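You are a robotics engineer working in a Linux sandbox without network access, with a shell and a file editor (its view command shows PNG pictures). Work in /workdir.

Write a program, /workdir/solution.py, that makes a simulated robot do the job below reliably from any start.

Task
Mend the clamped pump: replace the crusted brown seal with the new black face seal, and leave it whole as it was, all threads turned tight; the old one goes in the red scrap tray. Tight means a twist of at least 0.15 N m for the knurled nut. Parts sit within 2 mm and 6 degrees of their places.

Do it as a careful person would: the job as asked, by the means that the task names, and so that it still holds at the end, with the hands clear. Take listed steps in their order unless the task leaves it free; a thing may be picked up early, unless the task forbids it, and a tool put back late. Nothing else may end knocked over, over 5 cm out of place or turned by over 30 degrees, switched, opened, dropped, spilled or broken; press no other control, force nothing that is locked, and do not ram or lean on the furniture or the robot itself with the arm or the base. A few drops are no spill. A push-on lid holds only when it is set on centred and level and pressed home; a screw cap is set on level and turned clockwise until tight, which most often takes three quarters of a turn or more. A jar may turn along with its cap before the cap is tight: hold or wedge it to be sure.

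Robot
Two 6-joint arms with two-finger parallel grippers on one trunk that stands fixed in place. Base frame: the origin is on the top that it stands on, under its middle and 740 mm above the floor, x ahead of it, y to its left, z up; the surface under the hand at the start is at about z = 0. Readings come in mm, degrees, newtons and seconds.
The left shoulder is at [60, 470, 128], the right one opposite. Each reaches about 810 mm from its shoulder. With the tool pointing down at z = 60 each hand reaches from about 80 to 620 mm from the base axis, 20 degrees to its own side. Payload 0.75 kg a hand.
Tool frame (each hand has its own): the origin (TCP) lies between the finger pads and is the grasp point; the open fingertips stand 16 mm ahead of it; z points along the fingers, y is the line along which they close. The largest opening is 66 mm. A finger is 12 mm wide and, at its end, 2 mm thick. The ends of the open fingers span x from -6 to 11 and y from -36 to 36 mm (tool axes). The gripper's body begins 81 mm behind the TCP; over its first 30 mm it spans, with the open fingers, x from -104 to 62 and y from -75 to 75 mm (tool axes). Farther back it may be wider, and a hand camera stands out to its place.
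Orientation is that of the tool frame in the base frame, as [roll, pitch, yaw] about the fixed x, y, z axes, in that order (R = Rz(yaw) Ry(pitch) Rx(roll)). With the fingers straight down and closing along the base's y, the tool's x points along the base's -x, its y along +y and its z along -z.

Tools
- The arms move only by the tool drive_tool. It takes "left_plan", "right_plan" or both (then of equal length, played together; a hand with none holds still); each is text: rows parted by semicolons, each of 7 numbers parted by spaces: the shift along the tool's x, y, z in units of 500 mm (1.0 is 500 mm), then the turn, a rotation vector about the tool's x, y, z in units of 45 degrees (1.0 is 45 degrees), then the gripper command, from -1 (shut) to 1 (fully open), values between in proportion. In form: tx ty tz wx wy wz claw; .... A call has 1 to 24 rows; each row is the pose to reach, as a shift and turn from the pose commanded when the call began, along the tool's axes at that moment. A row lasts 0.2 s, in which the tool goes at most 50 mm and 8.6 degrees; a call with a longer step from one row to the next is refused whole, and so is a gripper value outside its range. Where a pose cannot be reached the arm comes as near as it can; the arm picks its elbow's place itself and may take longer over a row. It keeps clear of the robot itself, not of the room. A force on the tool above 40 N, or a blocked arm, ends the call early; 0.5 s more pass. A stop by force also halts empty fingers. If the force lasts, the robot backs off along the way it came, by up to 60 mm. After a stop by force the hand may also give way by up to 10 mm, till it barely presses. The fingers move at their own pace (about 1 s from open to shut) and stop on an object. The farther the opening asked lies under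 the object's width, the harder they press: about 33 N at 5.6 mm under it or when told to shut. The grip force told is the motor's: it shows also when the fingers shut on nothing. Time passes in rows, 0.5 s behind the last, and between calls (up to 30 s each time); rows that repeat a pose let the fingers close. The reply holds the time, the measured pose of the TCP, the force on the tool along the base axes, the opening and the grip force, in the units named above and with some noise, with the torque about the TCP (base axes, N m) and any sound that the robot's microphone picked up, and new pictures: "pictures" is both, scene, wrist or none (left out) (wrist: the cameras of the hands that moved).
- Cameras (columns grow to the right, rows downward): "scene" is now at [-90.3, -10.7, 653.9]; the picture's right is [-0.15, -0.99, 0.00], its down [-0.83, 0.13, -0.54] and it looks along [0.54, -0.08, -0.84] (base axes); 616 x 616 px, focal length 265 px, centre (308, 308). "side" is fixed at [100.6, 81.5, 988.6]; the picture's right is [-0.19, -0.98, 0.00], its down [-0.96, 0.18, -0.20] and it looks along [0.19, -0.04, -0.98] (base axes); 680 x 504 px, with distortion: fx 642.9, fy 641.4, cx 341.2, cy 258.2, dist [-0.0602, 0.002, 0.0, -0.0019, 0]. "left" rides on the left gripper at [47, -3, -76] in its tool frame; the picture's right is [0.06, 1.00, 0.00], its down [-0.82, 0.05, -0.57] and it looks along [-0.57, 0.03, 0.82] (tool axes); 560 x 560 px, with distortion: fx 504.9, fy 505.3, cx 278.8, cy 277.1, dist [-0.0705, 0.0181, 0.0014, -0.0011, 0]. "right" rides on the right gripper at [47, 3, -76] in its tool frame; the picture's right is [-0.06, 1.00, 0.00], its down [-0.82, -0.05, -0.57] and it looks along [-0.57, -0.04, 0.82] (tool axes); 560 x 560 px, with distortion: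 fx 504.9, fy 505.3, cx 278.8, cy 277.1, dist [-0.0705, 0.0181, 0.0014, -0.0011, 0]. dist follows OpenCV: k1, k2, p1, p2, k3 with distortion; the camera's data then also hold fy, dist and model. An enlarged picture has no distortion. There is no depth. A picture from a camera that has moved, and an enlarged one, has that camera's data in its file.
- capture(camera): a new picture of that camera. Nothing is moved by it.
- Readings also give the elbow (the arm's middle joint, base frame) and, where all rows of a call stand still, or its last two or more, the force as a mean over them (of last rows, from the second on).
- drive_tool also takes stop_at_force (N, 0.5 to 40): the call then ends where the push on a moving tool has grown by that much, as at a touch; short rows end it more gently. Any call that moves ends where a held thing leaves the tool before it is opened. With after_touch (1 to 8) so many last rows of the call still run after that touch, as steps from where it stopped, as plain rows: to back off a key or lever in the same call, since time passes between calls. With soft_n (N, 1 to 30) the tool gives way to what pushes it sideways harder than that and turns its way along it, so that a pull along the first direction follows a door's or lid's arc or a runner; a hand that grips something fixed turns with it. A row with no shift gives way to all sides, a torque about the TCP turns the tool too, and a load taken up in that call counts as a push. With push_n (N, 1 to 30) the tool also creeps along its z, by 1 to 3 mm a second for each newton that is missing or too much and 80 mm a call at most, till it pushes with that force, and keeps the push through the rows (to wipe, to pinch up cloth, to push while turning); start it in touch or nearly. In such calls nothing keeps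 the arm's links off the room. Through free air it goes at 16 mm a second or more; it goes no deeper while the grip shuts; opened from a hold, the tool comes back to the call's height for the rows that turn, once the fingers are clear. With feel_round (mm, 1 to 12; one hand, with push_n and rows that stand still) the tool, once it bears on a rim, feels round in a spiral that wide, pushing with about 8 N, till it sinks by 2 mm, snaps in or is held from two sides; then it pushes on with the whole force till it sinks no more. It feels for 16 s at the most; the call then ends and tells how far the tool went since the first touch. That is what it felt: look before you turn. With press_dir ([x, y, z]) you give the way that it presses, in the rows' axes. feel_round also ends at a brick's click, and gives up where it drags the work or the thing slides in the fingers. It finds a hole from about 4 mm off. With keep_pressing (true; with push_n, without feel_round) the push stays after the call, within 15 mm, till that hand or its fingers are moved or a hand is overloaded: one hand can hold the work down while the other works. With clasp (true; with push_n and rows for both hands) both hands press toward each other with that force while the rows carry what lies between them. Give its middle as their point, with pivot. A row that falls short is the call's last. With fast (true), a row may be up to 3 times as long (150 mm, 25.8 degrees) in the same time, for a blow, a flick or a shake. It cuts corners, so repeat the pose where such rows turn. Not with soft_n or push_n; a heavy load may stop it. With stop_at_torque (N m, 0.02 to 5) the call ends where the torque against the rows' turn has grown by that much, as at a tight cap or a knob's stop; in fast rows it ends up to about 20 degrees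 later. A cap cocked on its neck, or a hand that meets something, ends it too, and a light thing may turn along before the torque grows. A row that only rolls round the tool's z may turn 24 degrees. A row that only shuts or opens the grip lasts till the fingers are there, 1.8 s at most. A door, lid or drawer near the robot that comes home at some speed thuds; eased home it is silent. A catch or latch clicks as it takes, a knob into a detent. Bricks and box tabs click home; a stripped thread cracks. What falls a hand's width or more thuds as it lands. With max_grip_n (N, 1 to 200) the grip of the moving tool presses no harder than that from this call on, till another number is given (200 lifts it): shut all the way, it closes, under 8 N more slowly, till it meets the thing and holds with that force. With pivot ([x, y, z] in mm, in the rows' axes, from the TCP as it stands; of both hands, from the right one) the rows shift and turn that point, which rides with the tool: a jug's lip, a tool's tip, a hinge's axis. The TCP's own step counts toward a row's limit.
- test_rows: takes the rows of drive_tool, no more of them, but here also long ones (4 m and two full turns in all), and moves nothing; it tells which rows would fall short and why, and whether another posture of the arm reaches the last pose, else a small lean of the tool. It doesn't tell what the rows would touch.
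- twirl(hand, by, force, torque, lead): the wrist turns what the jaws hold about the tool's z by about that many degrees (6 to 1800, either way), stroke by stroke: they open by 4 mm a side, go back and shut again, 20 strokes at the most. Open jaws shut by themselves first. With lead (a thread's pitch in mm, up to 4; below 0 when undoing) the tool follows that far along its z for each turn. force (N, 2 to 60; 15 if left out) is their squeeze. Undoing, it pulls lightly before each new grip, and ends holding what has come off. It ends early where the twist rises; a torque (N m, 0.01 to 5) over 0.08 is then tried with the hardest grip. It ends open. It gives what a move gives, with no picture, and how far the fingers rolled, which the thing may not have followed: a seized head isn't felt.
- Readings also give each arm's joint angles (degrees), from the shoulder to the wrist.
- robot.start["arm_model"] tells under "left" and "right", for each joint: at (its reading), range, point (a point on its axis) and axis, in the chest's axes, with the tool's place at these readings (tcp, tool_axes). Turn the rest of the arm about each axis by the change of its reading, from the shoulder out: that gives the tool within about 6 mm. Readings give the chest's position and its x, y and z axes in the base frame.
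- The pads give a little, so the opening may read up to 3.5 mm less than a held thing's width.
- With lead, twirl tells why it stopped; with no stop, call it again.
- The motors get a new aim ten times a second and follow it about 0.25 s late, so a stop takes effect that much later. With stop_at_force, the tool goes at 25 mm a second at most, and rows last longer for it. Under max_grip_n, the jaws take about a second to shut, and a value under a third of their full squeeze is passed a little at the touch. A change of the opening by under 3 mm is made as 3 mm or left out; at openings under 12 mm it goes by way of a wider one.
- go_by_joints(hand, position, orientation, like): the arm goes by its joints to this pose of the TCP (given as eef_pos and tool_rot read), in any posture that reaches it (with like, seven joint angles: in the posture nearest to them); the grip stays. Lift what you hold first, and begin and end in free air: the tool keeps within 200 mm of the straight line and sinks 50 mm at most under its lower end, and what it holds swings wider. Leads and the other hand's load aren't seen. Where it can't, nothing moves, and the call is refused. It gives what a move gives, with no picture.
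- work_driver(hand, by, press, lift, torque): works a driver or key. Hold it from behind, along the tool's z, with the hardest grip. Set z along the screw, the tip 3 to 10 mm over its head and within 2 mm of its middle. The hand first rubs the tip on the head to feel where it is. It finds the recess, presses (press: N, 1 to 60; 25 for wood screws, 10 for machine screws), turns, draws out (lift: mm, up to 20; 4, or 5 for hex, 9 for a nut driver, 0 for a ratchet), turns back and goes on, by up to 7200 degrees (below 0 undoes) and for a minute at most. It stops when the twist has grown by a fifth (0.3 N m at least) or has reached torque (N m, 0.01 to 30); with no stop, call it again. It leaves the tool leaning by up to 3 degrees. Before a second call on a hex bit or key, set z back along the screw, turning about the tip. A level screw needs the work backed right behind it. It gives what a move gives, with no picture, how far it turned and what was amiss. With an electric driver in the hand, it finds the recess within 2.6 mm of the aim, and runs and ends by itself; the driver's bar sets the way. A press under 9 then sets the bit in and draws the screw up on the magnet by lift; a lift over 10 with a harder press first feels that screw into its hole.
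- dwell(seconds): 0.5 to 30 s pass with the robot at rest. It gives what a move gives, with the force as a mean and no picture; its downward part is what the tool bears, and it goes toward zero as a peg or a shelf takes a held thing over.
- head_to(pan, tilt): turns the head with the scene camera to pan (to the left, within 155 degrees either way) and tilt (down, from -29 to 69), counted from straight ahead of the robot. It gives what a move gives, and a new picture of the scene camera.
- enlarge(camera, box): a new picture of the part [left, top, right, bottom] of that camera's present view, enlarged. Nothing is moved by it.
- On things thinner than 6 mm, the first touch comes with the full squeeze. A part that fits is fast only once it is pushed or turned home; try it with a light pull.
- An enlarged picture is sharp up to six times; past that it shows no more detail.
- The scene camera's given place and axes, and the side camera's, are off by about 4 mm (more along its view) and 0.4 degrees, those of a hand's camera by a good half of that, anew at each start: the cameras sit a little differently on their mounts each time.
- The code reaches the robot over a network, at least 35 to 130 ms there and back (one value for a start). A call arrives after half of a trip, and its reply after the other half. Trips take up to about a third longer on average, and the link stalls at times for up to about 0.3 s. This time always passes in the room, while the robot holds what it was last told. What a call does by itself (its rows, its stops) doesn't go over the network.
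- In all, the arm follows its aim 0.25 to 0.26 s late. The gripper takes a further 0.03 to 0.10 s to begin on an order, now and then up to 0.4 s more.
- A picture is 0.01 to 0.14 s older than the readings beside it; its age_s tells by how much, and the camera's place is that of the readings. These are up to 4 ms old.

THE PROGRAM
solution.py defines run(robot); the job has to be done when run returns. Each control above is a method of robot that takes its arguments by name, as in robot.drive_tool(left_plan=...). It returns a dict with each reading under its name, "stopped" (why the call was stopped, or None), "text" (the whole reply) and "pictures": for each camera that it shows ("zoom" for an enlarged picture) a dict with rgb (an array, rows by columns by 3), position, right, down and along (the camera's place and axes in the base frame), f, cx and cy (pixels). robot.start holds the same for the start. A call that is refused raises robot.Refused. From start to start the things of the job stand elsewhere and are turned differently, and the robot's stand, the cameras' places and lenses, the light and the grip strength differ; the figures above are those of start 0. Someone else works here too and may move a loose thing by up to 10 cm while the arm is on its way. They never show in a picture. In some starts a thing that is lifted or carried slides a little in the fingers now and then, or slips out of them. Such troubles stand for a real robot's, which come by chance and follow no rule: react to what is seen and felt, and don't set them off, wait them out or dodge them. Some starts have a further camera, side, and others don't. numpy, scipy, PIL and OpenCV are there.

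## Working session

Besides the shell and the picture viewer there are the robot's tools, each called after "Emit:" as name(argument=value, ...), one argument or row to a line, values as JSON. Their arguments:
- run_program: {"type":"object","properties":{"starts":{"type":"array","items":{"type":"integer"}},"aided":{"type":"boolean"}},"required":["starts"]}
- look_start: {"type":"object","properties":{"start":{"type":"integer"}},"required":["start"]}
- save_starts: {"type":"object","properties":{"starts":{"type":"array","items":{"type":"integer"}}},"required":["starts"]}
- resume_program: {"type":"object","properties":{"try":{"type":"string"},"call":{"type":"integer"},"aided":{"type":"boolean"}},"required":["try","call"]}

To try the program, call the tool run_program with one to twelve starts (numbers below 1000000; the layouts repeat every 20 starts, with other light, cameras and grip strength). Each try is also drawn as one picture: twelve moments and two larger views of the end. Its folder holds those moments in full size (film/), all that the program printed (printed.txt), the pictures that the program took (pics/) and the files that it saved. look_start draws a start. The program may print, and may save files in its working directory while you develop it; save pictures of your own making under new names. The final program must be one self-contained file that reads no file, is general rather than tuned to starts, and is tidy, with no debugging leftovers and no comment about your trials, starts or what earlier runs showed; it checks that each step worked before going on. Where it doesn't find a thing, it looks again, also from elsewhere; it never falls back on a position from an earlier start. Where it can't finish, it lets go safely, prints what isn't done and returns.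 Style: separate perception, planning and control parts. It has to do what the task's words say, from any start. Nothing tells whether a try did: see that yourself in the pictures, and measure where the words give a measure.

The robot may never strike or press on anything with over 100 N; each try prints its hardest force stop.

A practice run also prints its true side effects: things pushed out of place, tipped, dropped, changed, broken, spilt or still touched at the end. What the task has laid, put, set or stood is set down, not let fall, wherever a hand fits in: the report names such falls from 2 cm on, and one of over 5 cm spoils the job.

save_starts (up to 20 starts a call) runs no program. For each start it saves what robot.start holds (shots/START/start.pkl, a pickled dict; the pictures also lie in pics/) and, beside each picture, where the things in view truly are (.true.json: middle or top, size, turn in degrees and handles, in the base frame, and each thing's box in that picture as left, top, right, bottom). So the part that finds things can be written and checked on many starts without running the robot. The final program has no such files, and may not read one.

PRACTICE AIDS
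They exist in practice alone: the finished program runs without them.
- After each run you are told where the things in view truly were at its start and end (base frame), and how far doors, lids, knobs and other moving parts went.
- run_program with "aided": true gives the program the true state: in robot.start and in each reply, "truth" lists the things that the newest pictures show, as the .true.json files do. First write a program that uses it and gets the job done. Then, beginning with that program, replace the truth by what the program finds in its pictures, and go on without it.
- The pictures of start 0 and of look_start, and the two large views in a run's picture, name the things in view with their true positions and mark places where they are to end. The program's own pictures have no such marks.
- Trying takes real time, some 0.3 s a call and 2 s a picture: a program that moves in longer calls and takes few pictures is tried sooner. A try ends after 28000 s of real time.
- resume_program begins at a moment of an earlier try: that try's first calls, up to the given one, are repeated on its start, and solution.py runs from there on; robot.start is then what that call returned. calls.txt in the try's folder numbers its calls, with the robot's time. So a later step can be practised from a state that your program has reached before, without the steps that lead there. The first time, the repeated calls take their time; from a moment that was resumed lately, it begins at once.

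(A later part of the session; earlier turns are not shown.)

```bash
cd /workdir && cat src/c_*.py src/d_*.py
```

```text
from b_shapes import *
# ======================================================================
# Perception: the things of the job, each upright with its origin under its middle
# ======================================================================

STUD_SPAN = 46.0    # from the shaft to either stud
FLANGE_TOP = 74.0
THREAD = 4.8        # how high a nut stands over its seat when it is free
TRAY_FLOOR = 4.0
PLATE_TOP = 5.3
FINGER_TIP = 16.2   # ahead of the TCP
FULL_OPENING = 66.0
LEVEL = 10.0        # the tilt up to which a part counts as upright


def pump_shape():
    shape = Shape(2.0)
    shape.box((-49.9, 54.5), (-74.8, 74.8), (0, PLATE_TOP), rims=(True, True))
    for x in (-39, 44):
        for y in (-64, 64):
            shape.circle((x, y, 7.3), 3.9)
    quarter = [(29, 14.1), (8.1, 54.9)]
    half = quarter + [(-x, y) for x, y in reversed(quarter)]
    shape.prism(half + [(x, -y) for x, y in reversed(half)], (66.2, 73.5))
    shape.box((-27, 30), (-33, 33), (20, 54))
    shape.box((-15, 15), (-42, 42), (5, 55))
    shape.box((28, 51), (-20, 20), (20, 58))
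    for side in (-1, 1):
        shape.box((28, 55.7), sorted((side * 20, side * 21.9)), (18, 62.3), rims=(False, True))
        shape.cylinder((0, side * STUD_SPAN, 0), 2.4, (FLANGE_TOP, 121), rims=(False, False))
    return shape


def bore_shape():
    """What the housing covers: the gasket and the shaft."""
    shape = Shape(1.5)
    shape.circle((0, 0, 76.2), 23.45)
    shape.circle((0, 0, 75.0), 20.7)
    shape.cylinder((0, 0, 0), 4, (FLANGE_TOP, 86.3), rims=(False, True))
    shape.cylinder((0, 0, 0), 3, (87, 99))
    shape.circle((0, 0, 100), 2.1)
    return shape


def seal_shape():
    shape = Shape(1.0)
    shape.cylinder((0, 0, 0), 10, (0, 1.0), rims=(False, False), outline=False)
    shape.cylinder((0, 0, 0), 10.9, (1.0, 2.0), rims=(True, False), outline=False)
    shape.cylinder((0, 0, 0), 11.06, (2.0, 8.0), rims=(False, True))
    shape.cylinder((0, 0, 0), 8.42, (9.7, 12.2))
    for z in (0, 12.2):
        shape.circle((0, 0, z), 4.24)
    return shape


def impeller_shape():
    shape = Shape(1.0)
    shape.cylinder((0, 0, 0), 19.15, (0, 2.0), rims=(False, True), outline=False)
    shape.circle((0, 0, 0), 18.85)
    shape.circle((0, 0, 0), 3)
    shape.cylinder((0, 0, 0), 5.8, (2.0, 13), rims=(False, False), outline=False)
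    shape.cylinder((0, 0, 0), 5.8, (13, 20.9), rims=(False, True))
    for angle in range(30, 360, 60):
        vane = upright(0, 0, 0, angle)
        shape.hull(apply(vane, [(x, y, z) for x in (6, 18.5) for y in (-1.05, 1.05) for z in (2.0, 12.2)]))
        shape.line(*apply(vane, [(x, y, 12.2) for x, y in ((7, -1.05), (18.5, -1.05), (18.5, 1.05), (7, 1.05))]))
    return shape


def housing_shape():
    shape = Shape(2.0)
    shape.cylinder((0, 0, 0), 27.95, (0, 37.4))
    shape.circle((0, 0, 0), 23.85)
    shape.circle((0, 0, 39.1), 27)
    shape.cylinder((0, 0, 0), 14.05, (37.4, 58), rims=(False, False))
    shape.cylinder((0, 0, 0), 15, (58, 58.9), rims=(False, True), outline=False)
    shape.cylinder((0, 0, 0), 13.2, (58.9, 62), rims=(False, True), outline=False)
    shape.circle((0, 0, 62), 10.9)
    shape.cylinder((0, 0, 18.9), 9.5, (27, 50), axis=-X, rims=(False, False))
    shape.cylinder((0, 0, 18.9), 10.25, (50.5, 54), axis=-X, rims=(False, False))
    for radius in (7, 9.4):
        shape.circle((-54.4, 0, 18.9), radius, axis=X)
    for side in (-1, 1):
        shape.box((-7.8, 7.8), sorted((side * 27, side * STUD_SPAN)), (30.5, 38))
        shape.cylinder((0, side * STUD_SPAN, 0), 9, (30.5, 38), rims=(False, False), outline=False)
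        shape.circle((0, side * STUD_SPAN, 38.2), 2.9)
        for z in (30.5, 38):
            shape.circle((0, side * STUD_SPAN, z), 9, arc=(-25 - 90 * side, 205 - 90 * side))
            for x in (-7.8, 7.8):
                shape.line((x, side * 28, z), (x, side * 41, z))
    return shape


def nut_shape():
    shape = Shape(1.0)
    shape.cylinder((0, 0, 0), 6.55, (0, 3), rims=(True, False))
    shape.cylinder((0, 0, 0), 10.76, (3, 11.3), rims=(True, False))
    shape.cylinder((0, 0, 0), 10.59, (11.3, 12), rims=(False, True), outline=False)
    for z in (0, 12):
        shape.circle((0, 0, z), 2.86)
    return shape


def tray_shape():
    shape = Shape(2.0)
    shape.box((-52, 52), (-42, 42), (0, TRAY_FLOOR))
    for side in (-1, 1):
        shape.box((-52, 52), sorted((side * 42, side * 45)), (0, 28))
        shape.box(sorted((side * 52, side * 55)), (-42, 42), (0, 28))
        shape.line((-45, side * 45, 28), (45, side * 45, 28))
        shape.line((side * 55, -35, 28), (side * 55, 35, 28))
    return shape


def stand_shape():
    """The robot's mast and the feet of its arms, in the base frame."""
    shape = Shape(3.0)
    shape.cylinder((0, 0, 0), 52, (0, 12))
    shape.cylinder((0, 0, 0), 42, (0, 62))
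    shape.hull([(x + dx, dy, z) for x, z in ((0, 40), (-195, 430)) for dx in (-28, 28) for dy in (-28, 28)])
    for y in (-470, 470):
        shape.cylinder((60, y, 0), 115, (0, 50))
        shape.cylinder((60, y, 0), 75, (0, 190))
    return shape


def finger_shape(opening, spacing=1.0):
    """Both fingers in the tool's frame."""
    shape = Shape(spacing)
    for side in (-1, 1):
        def at(x, y, z):
            return x, side * (opening / 2 + y), z
        shape.line(at(8.1, 0, FINGER_TIP), at(-1.7, -0.1, FINGER_TIP), at(-22.5, 5.7, -40))
        shape.line(at(8.1, 1.9, FINGER_TIP), at(15.4, 17.6, -20))
        shape.hull([at(x, y, FINGER_TIP) for x in (-1.7, 8.1) for y in (0, 1.9)]
                   + [at(x, y, -60) for x in (-29.9, 23.5) for y in (7.8, 35)])
    return shape


@lru_cache
def hand_skin(opening):
    """Points on the fingers and round the gripper's body, with some room to spare."""
    body = Shape(5.0)
    body.box((-108, 68), (-80, 80), (-125, -72))
    return np.vstack([finger_shape(opening, 2.0).skin, body.skin])


@dataclass(frozen=True)
class Band:
    """A round stretch of a part, between two heights, by which the fingers can hold it."""
    low: float
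    high: float
    width: float  # the gripper's reading when they do

    @property
    def height(self):
        return self.high - self.low

    @property
    def opening(self):
        """The opening with which they come and go."""
        return min(self.width + 11.5, FULL_OPENING)


@dataclass(eq=False)
class Kind:
    """What is known of a sort of part."""
    shape: Shape
    band: Band
    gates: tuple         # heights over its seat just above where it meets the shaft or the studs
    warmth: tuple        # the range of its colour, from bluish (below 0) to golden
    period: float = 0.0  # the turn after which it looks the same; 0 if it is round
    push: float = 0.0    # the force that it is sent home with
    snaps: bool = False
    spare_bands: tuple = ()  # for when it has fallen over

    @cached_property
    def middle(self):
        return self.shape.skin.mean(0)

    @cached_property
    def radius(self):
        return np.linalg.norm(self.shape.skin - self.middle, axis=1).max()

    @cached_property
    def rests(self):
        """The poses in which it can lie with its middle over the origin, the most upright first."""
        planes = np.unique(ConvexHull(np.vstack(self.shape.lumps)).equations.round(5), axis=0)
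        heights = -planes @ np.r_[self.middle, 1]
        feet = self.middle + heights[:, None] * planes[:, :3]
        stable = (feet @ planes[:, :3].T + planes[:, 3]).max(1) < 0.002
        rests = []
        for height, up in sorted(zip(heights[stable], -planes[stable, :3]), key=lambda face: face[0]):
            if all(up @ rest[2, :3] < 0.975 for rest in rests):
                rests.append(pose(height * Z - tipping(up) @ self.middle, tipping(up)))
        return sorted(rests, key=tilt_of)

    @cached_property
    def aspects(self):
        """For each rest that looks different from the others, its poses all the way round."""
        def look(rest):
            side = round(math.degrees(math.atan2(rest[2, 1], rest[2, 0])))
            return round(tilt_of(rest) / 5), side % self.period if self.period else 0

        return [[upright(0, 0, 0, yaw) @ rest
                 for yaw in np.arange(0, 360 if abs(rest[2, 2]) < 0.99 else self.period or 1, 12)]
                for rest in {look(rest): rest for rest in self.rests}.values()]

    def rests_like(self, frame):
        """Its rests, the nearest to this pose first."""
        return sorted(self.rests, key=lambda rest: -rest[2, :3] @ frame[2, :3])

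    def settled(self, frame):
        """The pose tipped about its middle into a rest, if it is near one."""
        up = frame[:3, :3] @ self.rests_like(frame)[0][2, :3]
        if up[2] < math.cos(math.radians(LEVEL if tilt_of(frame) < LEVEL else 6)):
            return frame
        middle = apply(frame, self.middle)
        return pose(middle, tipping(up)) @ shifted(frame, -middle)


PUMP, BORE, TRAY, STAND = pump_shape(), bore_shape(), tray_shape(), stand_shape()
NUT = Kind(nut_shape(), Band(4, 12, 20.3), (13,), (0.5, 4))
HOUSING = Kind(housing_shape(), Band(42, 58, 27), (36, 21), (-0.4, 0.3), period=360, push=10,
               spare_bands=(Band(0, 28, 55),))
IMPELLER = Kind(impeller_shape(), Band(13.8, 20.5, 11.7), (17,), (-0.25, 0.3), period=60, push=34, snaps=True,
                spare_bands=(Band(0, 2, 37),))
OLD_SEAL = Kind(seal_shape(), Band(2.3, 8, 20.7), (29,), (0.15, 1.3))
NEW_SEAL = Kind(seal_shape(), Band(2.3, 8, 20.5), (29,), (-2, 0.12), push=14)


@dataclass(eq=False)
class Part:
    name: str
    kind: Kind
    seat: np.ndarray          # its place on the pump, in the pump's frame
    frame: np.ndarray = None  # where it was last seen
    mounted: bool = True      # it is on its shaft or stud
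    fitted: bool = True       # and sits there as it should
    lost: bool = False
    rise: float = 0.0         # of a nut on its stud, over its seat

    @property
    def skin(self):
        return apply(self.frame, self.kind.shape.skin)

    @property
    def middle(self):
        return apply(self.frame, self.kind.middle)


from c_parts import *
# ======================================================================
# Perception: pictures, and fitting shapes to their edges
# ======================================================================

class View:
    """A picture with its lens, its camera's pose (eye), and the things known to block its sight (screens)."""

    def __init__(self, picture):
        self.rgb = np.asarray(picture["rgb"])
        axes = np.column_stack([picture["right"], picture["down"], picture["along"]])
        self.reported = pose(picture["position"], Rotation.from_matrix(axes).as_matrix())
        self.eye, self.screens = self.reported, []
        self.focal = np.array([picture["f"], picture.get("fy", picture["f"])], float)
        self.centre = np.array([picture["cx"], picture["cy"]], float) - 0.5
        self.distortion = np.array(picture.get("dist", np.zeros(5)), float)
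        self.size = np.array(self.rgb.shape[1::-1])
        self.tone = cv2.GaussianBlur(np.sqrt(self.rgb.astype(np.float32) * 255), (0, 0), 0.8)
        self._ridges = {}

    def project(self, points):
        """Pixels of points given in the camera's frame."""
        x, y = np.clip(points[..., :2] / np.maximum(points[..., 2:], 1e-3), -2, 2).T
        k1, k2, p1, p2, k3 = self.distortion
        r2 = x * x + y * y
        radial = 1 + r2 * (k1 + r2 * (k2 + r2 * k3))
        bent = [x * radial + 2 * p1 * x * y + p2 * (r2 + 2 * x * x),
                y * radial + p1 * (r2 + 2 * y * y) + 2 * p2 * x * y]
        return np.array(bent).T * self.focal + self.centre

    def rays(self, pixels):
        """Directions, in the camera's frame, in which pixels look."""
        lens = np.array([[self.focal[0], 0, self.centre[0]], [0, self.focal[1], self.centre[1]], [0, 0, 1]])
        flat = cv2.undistortPoints(np.asarray(pixels, float).reshape(-1, 1, 2), lens, self.distortion)[:, 0]
        return unit(np.c_[flat, np.ones(len(flat))])

    def shows(self, pixels, border=3):
        return ((pixels > border) & (pixels < self.size - 1 - border)).all(-1)

    def box(self, points, border=0):
        """The part of the picture that takes in these points of the base frame."""
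        pixels = self.project(apply(inverse(self.eye), points))
        return np.clip(np.r_[pixels.min(0) - border, pixels.max(0) + border], 0, np.tile(self.size, 2))

    def sample(self, image, pixels):
        pixels = pixels.astype(np.float32)
        return cv2.remap(image, pixels[..., 0], pixels[..., 1], cv2.INTER_LINEAR, borderMode=cv2.BORDER_REPLICATE)

    def colours(self, points):
        """The colours at those of these points, given in the camera's frame, that are in sight."""
        pixels = self.project(points)
        return self.sample(self.rgb, pixels[None])[0, self.shows(pixels) & ~screened(points, self.screens)]

    def crossings(self, pixels, normals, reach):
        """Colour edges on short lines across the expected ones: their offsets and strengths (0 to 1)."""
        steps = np.arange(-reach - 2, reach + 3.0)
        lines = pixels[:, None] + steps[:, None] * normals[:, None]
        along = normals[:, None, ::-1] * (1, -1)
        profile = sum(self.sample(self.tone, lines + k * along) for k in (-2, -1, 0, 1, 2)) / 5
        slope = np.linalg.norm(profile[:, 2:] - profile[:, :-2], axis=2) / 2
        before, here, after = slope[:, :-2], slope[:, 1:-1], slope[:, 2:]
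        floor = 1.0 + np.percentile(slope, 30)
        strength = np.where((here > before) & (here >= after), np.clip(here / floor - 1, 0, None), 0)
        offset = steps[2:-2] + np.clip(0.5 * (before - after) / np.minimum(before - 2 * here + after, -1e-6), -0.5, 0.5)
        best = np.argsort(-strength, axis=1)[:, :5]
        strength = np.take_along_axis(strength, best, 1)
        return np.take_along_axis(offset, best, 1), strength / (strength + 1.5)

    def ridges(self, shrink):
        """Edge strength in eight directions, on a shrunk picture."""
        if shrink not in self._ridges:
            small = cv2.resize(self.tone, None, fx=1 / shrink, fy=1 / shrink, interpolation=cv2.INTER_AREA)
            gx, gy = (cv2.Sobel(small, cv2.CV_32F, dx, 1 - dx) / 8 for dx in (1, 0))
            whole = np.sqrt((gx ** 2 + gy ** 2).sum(2)) + 1e-6
            maps = []
            for angle in np.arange(8) * np.pi / 8:
                part = np.linalg.norm(gx * math.cos(angle) + gy * math.sin(angle), axis=2)
                ridge = cv2.GaussianBlur((part / whole) ** 6 * whole ** 2 / (whole ** 2 + 25), (0, 0), 0.8)
                maps.append(ridge - 0.7 * cv2.GaussianBlur(ridge, (0, 0), 5))
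            self._ridges[shrink] = np.array(maps)
        return self._ridges[shrink]


@dataclass
class Fit:
    frame: np.ndarray      # the shape's pose in the camera's frame
    share: float = 0.0     # the share of its visible edge points that lie on an edge of the picture
    count: int = 0         # how many do
    information: np.ndarray = field(default_factory=lambda: np.zeros((6, 6)))  # along the shape's axes

    @property
    def merit(self):
        return self.count * self.share


def screened(points, screens):
    """Which points lie behind a screen: a shape and its pose. All is in the camera's frame."""
    hidden = np.zeros(len(points), bool)
    for shape, frame in screens:
        back = inverse(frame)
        hidden |= shape.hides(back[:3, 3], apply(back, points), 0.7)
    return hidden


def visible_edges(view, shape, frame, screens):
    """The shape's edge points in view: in its own frame, as pixels, and their normals in the picture."""
    eye = inverse(frame)[:3, 3]
    points, tangents = shape.edges(eye)
    seen = apply(frame, points)
    pixels = view.project(seen)
    run = view.project(seen + 0.1 * tangents @ frame[:3, :3].T) - pixels
    keep = view.shows(pixels) & (seen[:, 2] > 10)
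    keep &= np.linalg.norm(run, axis=1) > 0.025 * view.focal[0] / np.maximum(seen[:, 2], 10)
    keep[keep] = ~shape.hides(eye, points[keep])
    keep[keep] = ~screened(seen[keep], screens)
    return points[keep], pixels[keep], unit(run[keep])[:, ::-1] * (1, -1)


def edge_jacobian(view, frame, points, normals):
    """How each edge point moves across its edge with a shift and turn along the shape's own axes."""
    seen = apply(frame, points)
    gain = normals * view.focal / seen[:, 2:]
    pull = np.c_[gain, -(gain * seen[:, :2]).sum(1) / seen[:, 2]] @ frame[:3, :3]
    return np.c_[pull, np.radians(np.cross(points, pull))]


def refine(view, shape, frame, slack, screens=(), reaches=(8, 4, 3), prior=None):
    """Pull a shape onto the nearby edges. slack: how far off the prior may be, along its six axes."""
    prior = frame if prior is None else prior
    stiffness = np.diag(1 / np.asarray(slack, float) ** 2)
    fit = Fit(frame)
    for reach in reaches:
        points, pixels, normals = visible_edges(view, shape, frame, screens)
        if len(points) < 8:
            return Fit(frame)
        offsets, strengths = view.crossings(pixels, normals, reach)
        for width in np.geomspace(reach * 0.6, max(reach * 0.25, 0.7), 5):
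            moved = ((view.project(apply(frame, points)) - pixels) * normals).sum(1)
            gaps = offsets - moved[:, None]
            votes = strengths * np.exp(-0.5 * (gaps / width) ** 2)
            votes /= votes.sum(1, keepdims=True) + 0.25
            weight = 0.25 / width ** 2
            jacobian = edge_jacobian(view, frame, points, normals)
            information = weight * jacobian.T @ (votes.sum(1)[:, None] * jacobian) + stiffness
            drift = difference(inverse(frame) @ prior, np.eye(4))
            step = np.linalg.solve(information, weight * jacobian.T @ (votes * gaps).sum(1) + stiffness @ drift)
            frame = frame @ nudged(np.eye(4), step)
        hits = ((abs(gaps) < 1.3) & (strengths > 0.2)).any(1)
        fit = Fit(frame, hits.mean(), int(hits.sum()), information - stiffness)
    return fit


def search(view, shape, guesses, radius, screens=(), shrink=3, keep=3):
    """Slide each guess over the picture by up to radius pixels; the poses that match best."""
    span = math.ceil(radius / shrink)
    maps = np.pad(view.ridges(shrink), ((0, 0), (span, span + 1), (span, span + 1)))
    found = []
    for guess in guesses:
        points, pixels, normals = visible_edges(view, shape, guess, screens)
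        if len(points) < 8:
            continue
        pick = slice(None, None, math.ceil(len(points) / 400))
        cells = np.rint((pixels[pick] + 0.5) / shrink - 0.5).astype(int)
        ways = np.rint(np.arctan2(normals[pick, 1], normals[pick, 0]) / (np.pi / 8)).astype(int) % 8
        score = sum(maps[w, v:v + 2 * span + 1, u:u + 2 * span + 1] for w, (u, v) in zip(ways, cells)) / len(cells)
        middle = pixels.mean(0)
        for _ in range(2):
            row, column = np.unravel_index(score.argmax(), score.shape)
            old, new = view.rays([middle, middle + shrink * (np.array([column, row]) - span)])
            swing = pose(axes=turn(np.degrees(np.cross(old, new))))
            found.append((score[row, column], guess, swing @ guess, apply(guess, points).mean(0), swing))
            score[max(row - 2, 0):row + 3, max(column - 2, 0):column + 3] = -1
    found.sort(key=lambda entry: -entry[0])
    return [shifted(guess, apply(swing, centre) - centre) for _, guess, _, centre, swing in found[:keep]]


def match(view, shape, guesses, radius, slack, others=()):
    """The best fit within radius (mm) of any guess. Guesses and other things' poses are in the base frame."""
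    back = inverse(view.eye)
    guesses = [back @ guess for guess in guesses]
    screens = view.screens + [(other, back @ frame) for other, frame in others]
    pixels = radius * view.focal[0] / max(apply(guesses[0], shape.points.mean(0))[2], 30)
    starts = search(view, shape, guesses, pixels, screens, max(2, math.ceil(pixels / 35)), 3 + len(guesses) // 8)
    fits = [refine(view, shape, start, slack, screens) for start in starts]
    return max(fits, key=lambda fit: fit.merit, default=Fit(guesses[0]))


def match_any(view, kind, point, radius, others):
    """The best fit of a part that lies, in whatever way, within radius of a point."""
    fits = [match(view, kind.shape, pose(point) @ np.array(poses), radius, [6, 6, 6, 4, 4, 4], others)
            for poses in kind.aspects]
    fallen = max(fits[1:], key=lambda fit: fit.merit)
    return fallen if fallen.merit > 1.1 * fits[0].merit else fits[0]


def looks_like(view, kind, fit):
    """Whether a fit has the edges and the colour of this kind of part."""
    tones = np.log(view.colours(apply(fit.frame, kind.shape.skin[::5])) + 8.0)
    if fit.share < 0.6 or fit.count < 25 or len(tones) < 10:
        return False
    return kind.warmth[0] < np.median(tones[:, 0] - tones[:, 2]) < kind.warmth[1]
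```

```bash
cd /workdir && cat src/e_*.py; cat src/f_*.py
```

```text
from d_fitting import *
# ======================================================================
# Perception: the table and what is on it
# ======================================================================

CELL = 2.0
GRID = np.stack(np.meshgrid(np.arange(-100, 700, CELL), np.arange(-620, 620, CELL), [0.0], indexing="ij"), -1)[:, :, 0]


def cells_of(points):
    """Row and column of the grid's cell under each point."""
    return tuple(np.clip((points[..., i] - GRID[0, 0, i]) / CELL + 0.5, 0, GRID.shape[i] - 1).astype(int)
                 for i in (0, 1))


def widened(image, margin):
    size = 2 * round(margin / CELL) + 1
    return cv2.dilate(image.astype(np.float32), cv2.getStructuringElement(cv2.MORPH_ELLIPSE, (size, size)))


def heights_of(points):
    """The highest of these points over each cell."""
    heights = np.zeros(GRID.shape[:2])
    np.maximum.at(heights, cells_of(points), points[:, 2])
    return heights


def tinted(colours, hue, spread):
    hues, saturation, _ = np.moveaxis(cv2.cvtColor(colours.astype(np.float32), cv2.COLOR_RGB2HSV), 2, 0)
    return (abs(wrap(hues - hue)) < spread) & (saturation > 0.45)


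brass, red = partial(tinted, hue=42, spread=16), partial(tinted, hue=2, spread=16)


class Overview:
    """What pictures from one place show, laid out on the table's grid."""

    def __init__(self, views):
        self.origin = views[0].eye[:3, 3]
        self.colours, self.seen = np.zeros(GRID.shape, np.float32), np.zeros(GRID.shape[:2], bool)
        for view in views:
            points = apply(inverse(view.eye), GRID)
            pixels = view.project(points)
            inside = view.shows(pixels) & (points[..., 2] > 20)
            inside[inside] = ~screened(points[inside], view.screens)
            smooth = cv2.GaussianBlur(view.rgb.astype(np.float32), (0, 0), 1)
            self.colours[inside] = view.sample(smooth, pixels)[inside]
            self.seen |= inside
        self.tones = np.log(self.colours + 8)
        light = self.tones.mean(2)
        tint = self.tones - light[..., None]
        usual = self.seen & (tint[..., 0] < np.percentile(tint[self.seen, 0], 40))
        self.bare = self.seen & (np.linalg.norm(tint - np.median(tint[usual], 0), axis=2) < 0.11)
        self.bare &= light > np.median(light[usual]) - 0.8

    def covered(self, points, margin):
        """The cells that a thing with this skin hides."""
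        mask = np.zeros(self.seen.shape, bool)
        points = points[points[:, 2] < self.origin[2] - 20]
        drop = self.origin[2] / (self.origin[2] - points[:, 2:])
        mask[cells_of(self.origin + (points - self.origin) * drop)] = True
        return widened(mask, margin) > 0

    def shows(self, points):
        """Whether there is something about where a thing with this skin should be."""
        return (self.covered(points, 10) & ~self.bare).sum() > 0.55 * self.covered(points, 1).sum()

    def changed(self, earlier):
        """The cells that look different from an earlier overview."""
        change = self.tones - earlier.tones
        change -= np.median(change[self.bare & earlier.bare], 0)
        return self.seen & earlier.seen & (np.linalg.norm(change, axis=2) > 0.3)

    def lifted(self, points, height):
        """Where things seen at these points of the table are, if they are at this height."""
        return self.origin + (points - self.origin) * (1 - height / self.origin[2])

    def patches(self, mask, height, least):
        """The points of each patch of at least this area, were they at this height; the largest first."""
        _, labels, stats, _ = cv2.connectedComponentsWithStats((mask & ~self.bare).astype(np.uint8))
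        areas = stats[1:, cv2.CC_STAT_AREA] * CELL ** 2
        return [self.lifted(GRID[labels == 1 + i], height) for i in np.argsort(-areas) if areas[i] >= least]

    def pump_guesses(self):
        """Where pairs of brass nuts are as far apart as the pump's, the nearest first."""
        nuts = [patch.mean(0) for patch in self.patches(brass(self.colours), 121, 200)]
        pairs = [(a, b) for a in nuts for b in nuts if a[1] > b[1] and abs(math.dist(a, b) - 2 * STUD_SPAN) < 8]
        return [upright(*(a + b)[:2] / 2, 0, math.degrees(math.atan2(b[0] - a[0], a[1] - b[1])))
                for a, b in sorted(pairs, key=lambda pair: pair[0][0] + pair[1][0])]

    def tray_guesses(self):
        guesses = []
        for patch in self.patches(red(self.colours), 20, 4000):
            (x, y), (length, width), yaw = cv2.minAreaRect(patch[:, :2].astype(np.float32))
            guesses.append(upright(x, y, 0, yaw + 90 * (width > length)))
        return guesses


class Scene:
    """Where everything is believed to be."""

    def __init__(self):
        self.pump = self.tray = None
        self.nuts = [Part(f"{name} nut", NUT, upright(0, y, 112)) for name, y in
                     (("left", STUD_SPAN), ("right", -STUD_SPAN))]
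        self.housing = Part("housing", HOUSING, upright(0, 0, FLANGE_TOP))
        self.impeller = Part("impeller", IMPELLER, upright(0, 0, 86))
        self.old_seal = Part("old seal", OLD_SEAL, upright(0, 0, FLANGE_TOP))
        self.new_seal = Part("new seal", NEW_SEAL, upright(0, 0, FLANGE_TOP), mounted=False, fitted=False, lost=True)
        self.parts = [*self.nuts, self.housing, self.impeller, self.old_seal, self.new_seal]
        self.clutter = np.zeros(GRID.shape[:2])     # the heights of all that isn't of the job
        self.free = np.zeros(GRID.shape[:2], bool)  # where the table shows

    def place_pump(self, frame):
        self.pump = frame
        for part in self.parts:
            part.frame = frame @ part.seat

    def pump_shape(self):
        return PUMP.joined(HOUSING.shape, self.housing.seat) if self.housing.fitted else PUMP.joined(BORE)

    def in_tray(self, point):
        return (abs(apply(inverse(self.tray), point) - 15 * Z) < (52, 42, 15)).all()

    def floor(self, point):
        """The height of the table, or of what lies flat on it, under a point."""
        on_plate = (abs(apply(inverse(self.pump), point)[:2]) < (52, 75)).all()
        return TRAY_FLOOR if self.in_tray(point * (1, 1, 0) + Z) else PLATE_TOP * on_plate

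    def is_set_aside(self, part):
        """Whether a part stands on the bare table."""
        return tilt_of(part.frame) < LEVEL and part.frame[2, 3] < 8 and not self.floor(part.middle)

    def is_on_shaft(self, part):
        offset = inverse(self.pump @ part.seat) @ part.frame
        return math.hypot(*offset[:2, 3]) < 3 and -4 < offset[2, 3] < part.kind.gates[0] - 4 and tilt_of(offset) < 7

    def note_found(self, part, frame):
        part.frame, part.lost = part.kind.settled(frame), False
        part.mounted = self.is_on_shaft(part)
        part.fitted &= part.mounted
        gap = part.skin[:, 2].min() - self.floor(part.middle)
        if gap < 10:
            part.frame = shifted(part.frame, -gap * Z)

    def known(self, without=()):
        """Shape and pose of each part whose place is known."""
        return [(part.kind.shape, part.frame) for part in self.parts if not part.lost and part not in without]

    def skins(self, without=()):
        things = [(STAND, np.eye(4)), (PUMP, self.pump), (BORE, self.pump), (TRAY, self.tray), *self.known(without)]
        return np.vstack([apply(frame, shape.skin) for shape, frame in things if frame is not None])

    def strangers(self, overview):
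        """The cells that show neither the table nor a known thing."""
        return overview.seen & ~overview.bare & ~overview.covered(self.skins(), 7)

    def note_clutter(self, overview):
        """Take each unknown thing to rise steeply from its near edge on."""
        mask = cv2.morphologyEx(self.strangers(overview).astype(np.uint8), cv2.MORPH_OPEN, np.ones((4, 4)))
        run = np.cumsum(mask, 0, dtype=int)
        run -= np.maximum.accumulate(np.where(mask, 0, run), 0)
        heights = np.minimum(mask * 10 + 2 * CELL * run, 270)
        self.clutter = np.maximum(heights, 0.8 * cv2.dilate(heights.astype(np.float32), np.ones((1, 21))) - 40)
        self.free = overview.bare

    def relief(self, margin, without=()):
        """The height of the highest thing within the margin of each cell."""
        return widened(np.maximum(self.clutter, heights_of(self.skins(without))), margin)

    def leads(self, part, overview, earlier):
        """The points on which a lost part may lie, the likeliest first."""
        tops, size = widened(heights_of(self.skins()), 4), part.kind.radius
        odd = self.strangers(overview) if earlier is None else overview.changed(earlier)
        odd = cv2.morphologyEx(odd.astype(np.uint8), cv2.MORPH_OPEN, np.ones((2, 2))) > 0

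        def within(reach, points):
            points = [point for point in points if math.dist(point[:2], part.middle[:2]) < reach]
            return sorted(points, key=lambda point: math.dist(point[:2], part.middle[:2]))

        def grounded(point):
            return np.r_[point[:2], self.floor(point)]

        def behind(mask):
            patches = overview.patches(mask, 0, 0.3 * size ** 2)
            for point in within(400, [patch.mean(0) for patch in patches if len(patch) * CELL ** 2 < 8 * size ** 2])[:3]:
                ray = overview.lifted(point, np.arange(170, 0, -2)[:, None]) - part.kind.middle[2] * Z
                yield from ray[(ray[:, 2] <= tops[cells_of(ray)]) & (ray[:, 2] > 15)][:1]
                yield grounded(overview.lifted(point, part.kind.middle[2]))

        seat = (self.pump @ part.seat)[:3, 3]
        hidden = GRID[::11, ::11][(~overview.bare & (self.clutter < 60))[::11, ::11]]
        perches = [point + top * Z for point, top in zip(hidden, tops[cells_of(hidden)]) if 40 < top < 140]
        return [*within(15 * (earlier is not None), [seat]), *behind(odd), grounded(part.middle),
                *behind(self.strangers(overview) & ~odd), *within(250, [seat, *perches, *map(grounded, hidden)])]


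from e_scene import *
# ======================================================================
# Planning: kinematics
# ======================================================================

class Trouble(Exception):
    """A step did not work."""


class Chain:
    """An arm's kinematics, and what has been learnt of the errors in its readings."""

    STRAIGHT_ELBOW = 11.2
    MOST_STRETCH = 592.0  # from the shoulder to the wrist

    def __init__(self, start, side):
        model, chest = start["arm_model"][side], np.array(start["chest position"])
        self.used = [i for i, (low, high) in enumerate(model["range"]) if high > low]
        self.rest = np.array(model["at"])[self.used]
        self.limits = np.array(model["range"])[self.used]
        self.points = np.array(model["point"])[self.used] + chest
        self.axes = unit(np.array(model["axis"])[self.used])
        self.tool = pose(model["tcp"] + chest, Rotation.from_matrix(np.array(model["tool_axes"]).T).as_matrix())
        self.shoulder, elbow, wrist = self.points[[1, 2, 4]]
        self.lengths = math.dist(self.shoulder, elbow), math.dist(elbow, wrist), math.dist(wrist, self.tool[:3, 3])
        self.errors = np.zeros(9)  # of the six joints' readings, and of the shoulder's place
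        self.doubt = np.diag(np.array([1.0, 1.0, 1.5, 2.0, 3.0, 5.0, 6.0, 6.0, 3.0]) ** 2)

    def forward(self, joints):
        """The tool's pose as the robot reads it, and how it shifts and turns with each joint."""
        frame, points, axes = np.eye(4), [], []
        for point, axis, swing in zip(self.points, self.axes, turn(self.axes * (joints - self.rest)[:, None])):
            points.append(apply(frame, point))
            axes.append(frame[:3, :3] @ axis)
            frame = frame @ pose(point - swing @ point, swing)
        frame = frame @ self.tool
        return frame, np.vstack([np.radians(np.cross(axes, frame[:3, 3] - points)).T, np.transpose(axes)])

    def pose_at(self, joints, errors=None):
        """The tool's true pose."""
        errors = self.errors if errors is None else errors
        return shifted(self.forward(joints + errors[:6])[0], errors[6:])

    def solve(self, goal, seed):
        """The joint angles near the seed that give this true pose, or None if it is out of reach."""
        joints, goal = seed + self.errors[:6], shifted(goal, -self.errors[6:])
        for _ in range(30):
            frame, jacobian = self.forward(joints)
            error = difference(goal, frame)
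            if abs(error).max() < 0.005:
                joints = joints - self.errors[:6]
                return joints if (abs(joints - self.limits.mean(1)) < np.ptp(self.limits, axis=1) / 2 - 3).all() else None
            step = np.linalg.solve(jacobian.T @ jacobian + 1e-3 * np.eye(6), jacobian.T @ error)
            joints += step * min(1, 20 / abs(step).max())
            joints[2] = max(joints[2], self.STRAIGHT_ELBOW + 6)
        return None

    def strain(self, tools):
        """How near each tool pose is to the end of the reach (inf: beyond it), and how far the hand is rolled."""
        upper, fore, hand = self.lengths
        away = tools[..., :3, 3] - hand * tools[..., :3, 2] - self.shoulder
        stretch, level = np.linalg.norm(away, axis=-1), np.linalg.norm(away[..., :2], axis=-1)
        outward = unit(away * (1, 1, 0))
        fold = np.arccos(np.clip((fore ** 2 + stretch ** 2 - upper ** 2) / (2 * fore * stretch), -1, 1))
        slope = (np.arctan2(away[..., 2], level) - fold)[..., None]
        forearm = np.cos(slope) * outward + np.sin(slope) * Z
        bend = np.degrees(np.arccos(np.clip((forearm * tools[..., :3, 2]).sum(-1), -1, 1)))
        roll = np.degrees(np.arctan2((outward * tools[..., :3, 1]).sum(-1), -(outward * tools[..., :3, 0]).sum(-1)))
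        able = (stretch < self.MOST_STRETCH) & (level > 160) & (bend > 25) & (bend < 116)
        return np.where(able, (np.maximum(stretch - 540, 0) / 25) ** 2, np.inf), roll

    def posture(self, goal):
        """The joint angles, elbow up, that give this pose."""
        away = goal[:3, 3] - self.lengths[2] * goal[:3, 2] - self.shoulder
        seed = np.array([math.degrees(math.atan2(away[1], away[0])) * self.axes[0, 2], 15, 75, 0, 90, 0.0])
        seed[5] = turn_vector(self.forward(seed)[0][:3, :3].T @ goal[:3, :3])[2] * self.roll_sense
        joints = self.solve(goal, seed)
        if joints is None:
            raise Trouble(f"the place {goal[:3, 3].round()} is out of reach")
        return joints

    @property
    def roll_sense(self):
        """Whether the last joint turns about the tool's z or against it."""
        return np.sign(self.axes[5] @ self.tool[:3, 2])

    def raised(self, joints, lift):
        """The posture with the tool higher by lift, leaning outward as far as that takes; or None."""
        tool = shifted(self.pose_at(joints), lift * Z)
        axis = np.cross(unit((tool[:3, 3] - self.shoulder) * (1, 1, 0)), Z)
        for lean in range(0, 36, 5):
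            leaning = nudged(tool, np.r_[0, 0, 0, lean * axis])
            if lift == 0 or np.isfinite(self.strain(leaning)[0]):
                return self.solve(leaning, joints)
        return None

    def drift(self, travel):
        """The errors change with the posture: grow the doubt for a move of so many degrees."""
        self.doubt += np.diag(np.r_[[0.01] * 3, [0.03] * 3, [0.15] * 3] ** 2 * (1 + min(travel, 120) / 2))

    def learn(self, joints, seen, place, noise):
        """Kalman update: in this posture a thing was seen at that pose from the tool, and it is at this place."""
        def miss(errors):
            return difference(inverse(place) @ self.pose_at(joints, errors) @ seen, np.eye(4))

        before = self.errors.copy()
        for _ in range(3):
            now = miss(self.errors)
            slope = np.column_stack([(miss(self.errors + 0.01 * way) - now) / 0.01 for way in np.eye(9)])
            gain = self.doubt @ slope.T @ np.linalg.inv(slope @ self.doubt @ slope.T + noise)
            self.errors = before - gain @ (now + slope @ (before - self.errors))
        self.doubt = (np.eye(9) - gain @ slope) @ self.doubt


# ======================================================================
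# Planning: grasps, places and routes
# ======================================================================

AZIMUTHS = np.arange(0, 360, 15)
TILTS = np.arange(-32, 33, 8)  # about the line along which the fingers close
PAD_MIDDLE = 2.0               # along the tool's x


def stance(anchor, azimuth=0.0, tilt=0.0):
    """The tool pointing down with this point of it at the origin."""
    axes = turn(azimuth * Z) @ DOWN @ turn(tilt * Y)
    return pose(-axes @ anchor, axes)


@lru_cache
def grasps_of(band):
    """The tool's poses in the frame of an upright part that it holds, by tilt and azimuth."""
    anchor = (PAD_MIDDLE, 0, FINGER_TIP - band.height / 2)
    return np.array([[shifted(stance(anchor, azimuth, tilt), ((band.low + band.high) / 2 + 0.05 * abs(tilt)) * Z)
                      for azimuth in AZIMUTHS] for tilt in TILTS])


@lru_cache
def all_grasps_of(band):
    """The tool's poses from all sides, and how far each is from the band's middle (0 or 1)."""
    stances = np.array([stance((PAD_MIDDLE, 0, FINGER_TIP - 5.5), azimuth, tilt)
                        for azimuth in AZIMUTHS for tilt in range(-180, 180, 5)])
    middle, reach = (band.low + band.high) / 2, max(band.height / 2 - 5, 3.5)
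    return (np.vstack([pose((middle + way * reach) * Z) @ stances for way in (-1, 0, 1)]),
            np.repeat([1, 0, 1], len(stances)))


def overlap(relief, tools, skin):
    """How much higher each tool pose would have to be for its skin to clear the relief."""
    points = skin @ np.swapaxes(tools[..., :3, :3], -1, -2) + tools[..., None, :3, 3]
    return (relief[cells_of(points)] - points[..., 2]).max(-1)


def awkwardness(kind, band, frame):
    """How poor each grasp from all sides is for a part that lies like this on the bare table."""
    grasps, off_middle = all_grasps_of(band)
    frame = pose((300, 0, frame[2, 3]), frame[:3, :3])
    tools = frame @ grasps
    lean, slope = np.degrees(np.arccos(np.clip(-tools[:, 2, 2], -1, 1))), np.degrees(np.arcsin(tools[:, 2, 1].clip(-1, 1)))
    able = (lean < 58) & (abs(slope) < 22)
    able[able] = overlap(widened(heights_of(apply(frame, kind.shape.skin)), 2), tools[able], hand_skin(band.opening)) < -0.5
    return np.where(able, (lean / 30) ** 2 + (slope / 8) ** 2 + off_middle, np.inf)


@dataclass
class Transfer:
    cost: float = np.inf
    side: str = ""
    band: Band = None
    grasp: np.ndarray = None  # the tool in the part's frame
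    goal: np.ndarray = None   # the part's pose at the end
    final: bool = True        # whether that is where it was wanted, or a stop on its way


def cheapest(transfers):
    return min(transfers, key=lambda transfer: transfer.cost, default=Transfer())


class Planner:
    def __init__(self, scene, chains):
        self.scene, self.chains = scene, chains
        self.tried = []  # tool poses that led to trouble

    def costs(self, side, tools, lift, opening, without=()):
        """How poor each of these tool poses is, to be come to from lift above; and the hand's roll in it."""
        chain = self.chains[side]
        strain, roll = chain.strain(tools)
        cost = np.maximum(strain, chain.strain(pose(lift * Z) @ tools)[0]) + (roll / 110) ** 2
        cost[abs(roll) > 145] = np.inf
        rail = np.linspace((0, -75, -95, 1), (0, 75, -95, 1), 7) @ np.swapaxes(tools[..., :3, :], -1, -2)
        cost += np.clip(70 - np.linalg.norm(rail - (0, 0, 110), axis=-1).min(-1), 0, 20) / 2  # too near the trunk
        able = np.isfinite(cost)
        if able.any():
            tight, wide = (overlap(self.scene.relief(margin, without), tools[able], hand_skin(opening))
                           for margin in (2, 12))
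            cost[able] += np.where(tight > 0, np.inf, np.clip(wide - max(wide.min(), 0), 0, 15) / 5)
        for tool in self.tried:
            near = np.linalg.norm(tools[..., :3, 3] - tool[:3, 3], axis=-1) < 55
            cost += 2 * near * np.maximum(tools[..., :3, 0] @ tool[:3, 0], 0) ** 8
        return cost, roll

    def grasp_costs(self, side, part, frame, on_pump):
        lift = part.kind.gates[0] + 12 if on_pump else 35
        return self.costs(side, frame @ grasps_of(part.kind.band), lift, part.kind.band.opening, [part])

    def paired(self, side, part, here, there, goal, keep_yaw=False):
        """The best grasp, given the grasp costs at both ends."""
        total = here[0][:, :, None] + there[0][:, None] + abs(here[1][:, :, None] - there[1][:, None]) / 150
        total += (TILTS[:, None, None] / 11) ** 2
        if keep_yaw:
            total += np.where(np.eye(len(AZIMUTHS)), 0, np.inf)
        tilt, first, last = np.unravel_index(total.argmin(), total.shape)
        spin = upright(0, 0, 0, AZIMUTHS[last] - AZIMUTHS[first])
        return Transfer(total.min(), side, part.kind.band, grasps_of(part.kind.band)[tilt, first], goal @ spin)

    def spots(self, part, near):
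        """Places on the table with room for a part and the fingers, the nearest to a point first."""
        free = self.scene.free & (self.scene.relief(2, [part]) < 1)
        room = CELL * cv2.distanceTransform(free.astype(np.uint8), cv2.DIST_L2, 5)
        needed = np.linalg.norm(part.kind.shape.skin[:, :2], axis=1).max() + 30
        points = GRID[::10, ::10][(room > needed)[::10, ::10]]
        points = points[points[:, 0] > 70]
        return points[np.argsort(np.linalg.norm(points - near * (1, 1, 0), axis=1))]

    def to_table(self, part, onward=None):
        """A transfer to a free spot; onward tells what it costs to go on from there."""
        start, best = part.frame[:3, 3], Transfer()
        for side in self.chains:
            here = self.grasp_costs(side, part, part.frame, part.mounted)
            for point in self.spots(part, start)[:400]:
                way = math.dist(point[:2], start[:2]) / 40
                if way + here[0].min() >= best.cost:
                    break
                spot = pose(point)
                option = self.paired(side, part, here, self.grasp_costs(side, part, spot, False), spot)
                option.cost += way
                if onward and option.cost < best.cost:
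                    option.cost += onward(option.goal)
                best = cheapest([best, option])
        return best

    def to_place(self, part, goal, on_pump):
        """A transfer to the goal, or to a spot on the way where no one arm and grasp will do."""
        keep_yaw = on_pump and part.kind.period > 0
        theres = {side: self.grasp_costs(side, part, goal, on_pump) for side in self.chains}
        if part.kind is HOUSING:  # only with the fingers toward its ears does the camera see the studs past it
            for cost, _ in theres.values():
                cost += np.where(abs(wrap(AZIMUTHS, 180)) > 15, np.inf, abs(wrap(AZIMUTHS, 180)) / 20)

        def direct(frame, mounted=False):
            return cheapest(self.paired(side, part, self.grasp_costs(side, part, frame, mounted), there, goal, keep_yaw)
                            for side, there in theres.items() if np.isfinite(there[0].min()))

        best = direct(part.frame, part.mounted)
        if best.cost > 16:
            relay = self.to_table(part, lambda frame: direct(frame).cost)
            relay.final = False
            best = cheapest([best, relay])
        return best

    def righting(self, part):
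        """A transfer that leaves a part that has fallen over more upright, or else with more room round it."""
        kind, options = part.kind, []
        for band in (kind.band, *kind.spare_bands):
            grasps = all_grasps_of(band)[0]
            lying = awkwardness(kind, band, shifted(part.frame, -min(part.skin[:, 2].min(), 0) * Z))
            theres = [(rest, awkwardness(kind, band, rest) + tilt_of(rest) / 4) for rest in kind.rests]
            for side in self.chains:
                here, able = lying.copy(), np.isfinite(lying)
                here[able] += self.costs(side, part.frame @ grasps[able], 35, band.opening, [part])[0]
                options += [Transfer((here + there).min(), side, band, grasps[(here + there).argmin()], rest, False)
                            for rest, there in theres if np.isfinite((here + there).min())]
        for option in sorted(options, key=lambda option: option.cost)[:12]:
            option.goal = self.resting_place(option.side, part, option.band, option.grasp, option.goal)
            if option.goal is not None:
                return option
        return Transfer()

    def resting_place(self, side, part, band, grasp, rest):
        """A pose on the table, near where it is, for a part that is held like this and is to lie like that."""
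        turns = np.array([upright(0, 0, 0, azimuth) @ rest for azimuth in AZIMUTHS])
        roll = self.chains[side].strain(part.frame @ grasp)[1]
        for point in self.spots(part, part.middle)[:150]:
            cost, rolls = self.costs(side, pose(point + 3 * Z) @ turns @ grasp, 30, band.opening, [part])
            if cost.min() < 3:
                return shifted(turns[(cost + abs(rolls - roll) / 150).argmin()], point)
        return None

    def lookout(self, side, point, distance):
        """A tool pose from which its camera has a place in view at this distance, and its cost."""
        anchor = (15 - 0.42 * distance, 0, distance)
        tools = np.array([[shifted(stance(anchor, azimuth, tilt), point) for azimuth in AZIMUTHS] for tilt in TILTS])
        cost = self.costs(side, tools, 5, FULL_OPENING)[0] + (TILTS[:, None] / 16) ** 2
        cost[overlap(self.scene.relief(20), tools, hand_skin(FULL_OPENING)) > -20] = np.inf
        sight = np.linspace((47, 0, -76), anchor, 30)[:-4]
        cost += np.clip(overlap(self.scene.relief(8), tools, sight), 0, 60) / 10
        return tools.reshape(-1, 4, 4)[cost.argmin()], cost.min()

    def vantage(self, point):
        """The side and the tool pose that give the best near view of a place."""
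        for distance in (100, 150):
            views = {side: self.lookout(side, point, distance) for side in self.chains}
            side = min(views, key=lambda side: views[side][1])
            if np.isfinite(views[side][1]):
                return side, views[side][0]
        raise Trouble(f"no hand gets a view of {point.round()}")

    def turner(self, nut):
        """The side whose hand best turns all the way round over this nut."""
        tools = np.array([nut.frame @ shifted(stance((0, 0, FINGER_TIP), azimuth), 12 * Z) for azimuth in AZIMUTHS])
        if overlap(self.scene.relief(2, [nut]), tools, hand_skin(NUT.band.opening)).max() > 0:
            raise Trouble(f"there is no room to turn the {nut.name}")
        return min(self.chains, key=lambda side: math.dist(self.chains[side].shoulder, nut.frame[:3, 3]))

    def route(self, side, start, end, skin, without=()):
        """The two postures, above the start and the end, between which the lowest clear way leads."""
        chain, relief = self.chains[side], self.scene.relief(12, without)

        def clear(joints):
            return joints is not None and overlap(relief, chain.pose_at(joints), skin) < -8

        def lifted(joints):
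            return [(lift, up) for lift in range(0, 250, 12) if clear(up := chain.raised(joints, lift))]

        pairs = itertools.product(lifted(start), lifted(end))
        for (_, first), (_, last) in sorted(pairs, key=lambda pair: pair[0][0] + pair[1][0]):
            count = 3 + int(max(abs(last - first)[:3].max() / 1.5, abs(last - first).max() / 8))
            if all(clear(first + share * (last - first)) for share in np.arange(1, count) * 0.618034 % 1):
                return first, last
        raise Trouble(f"the {side} arm has no clear way")
```

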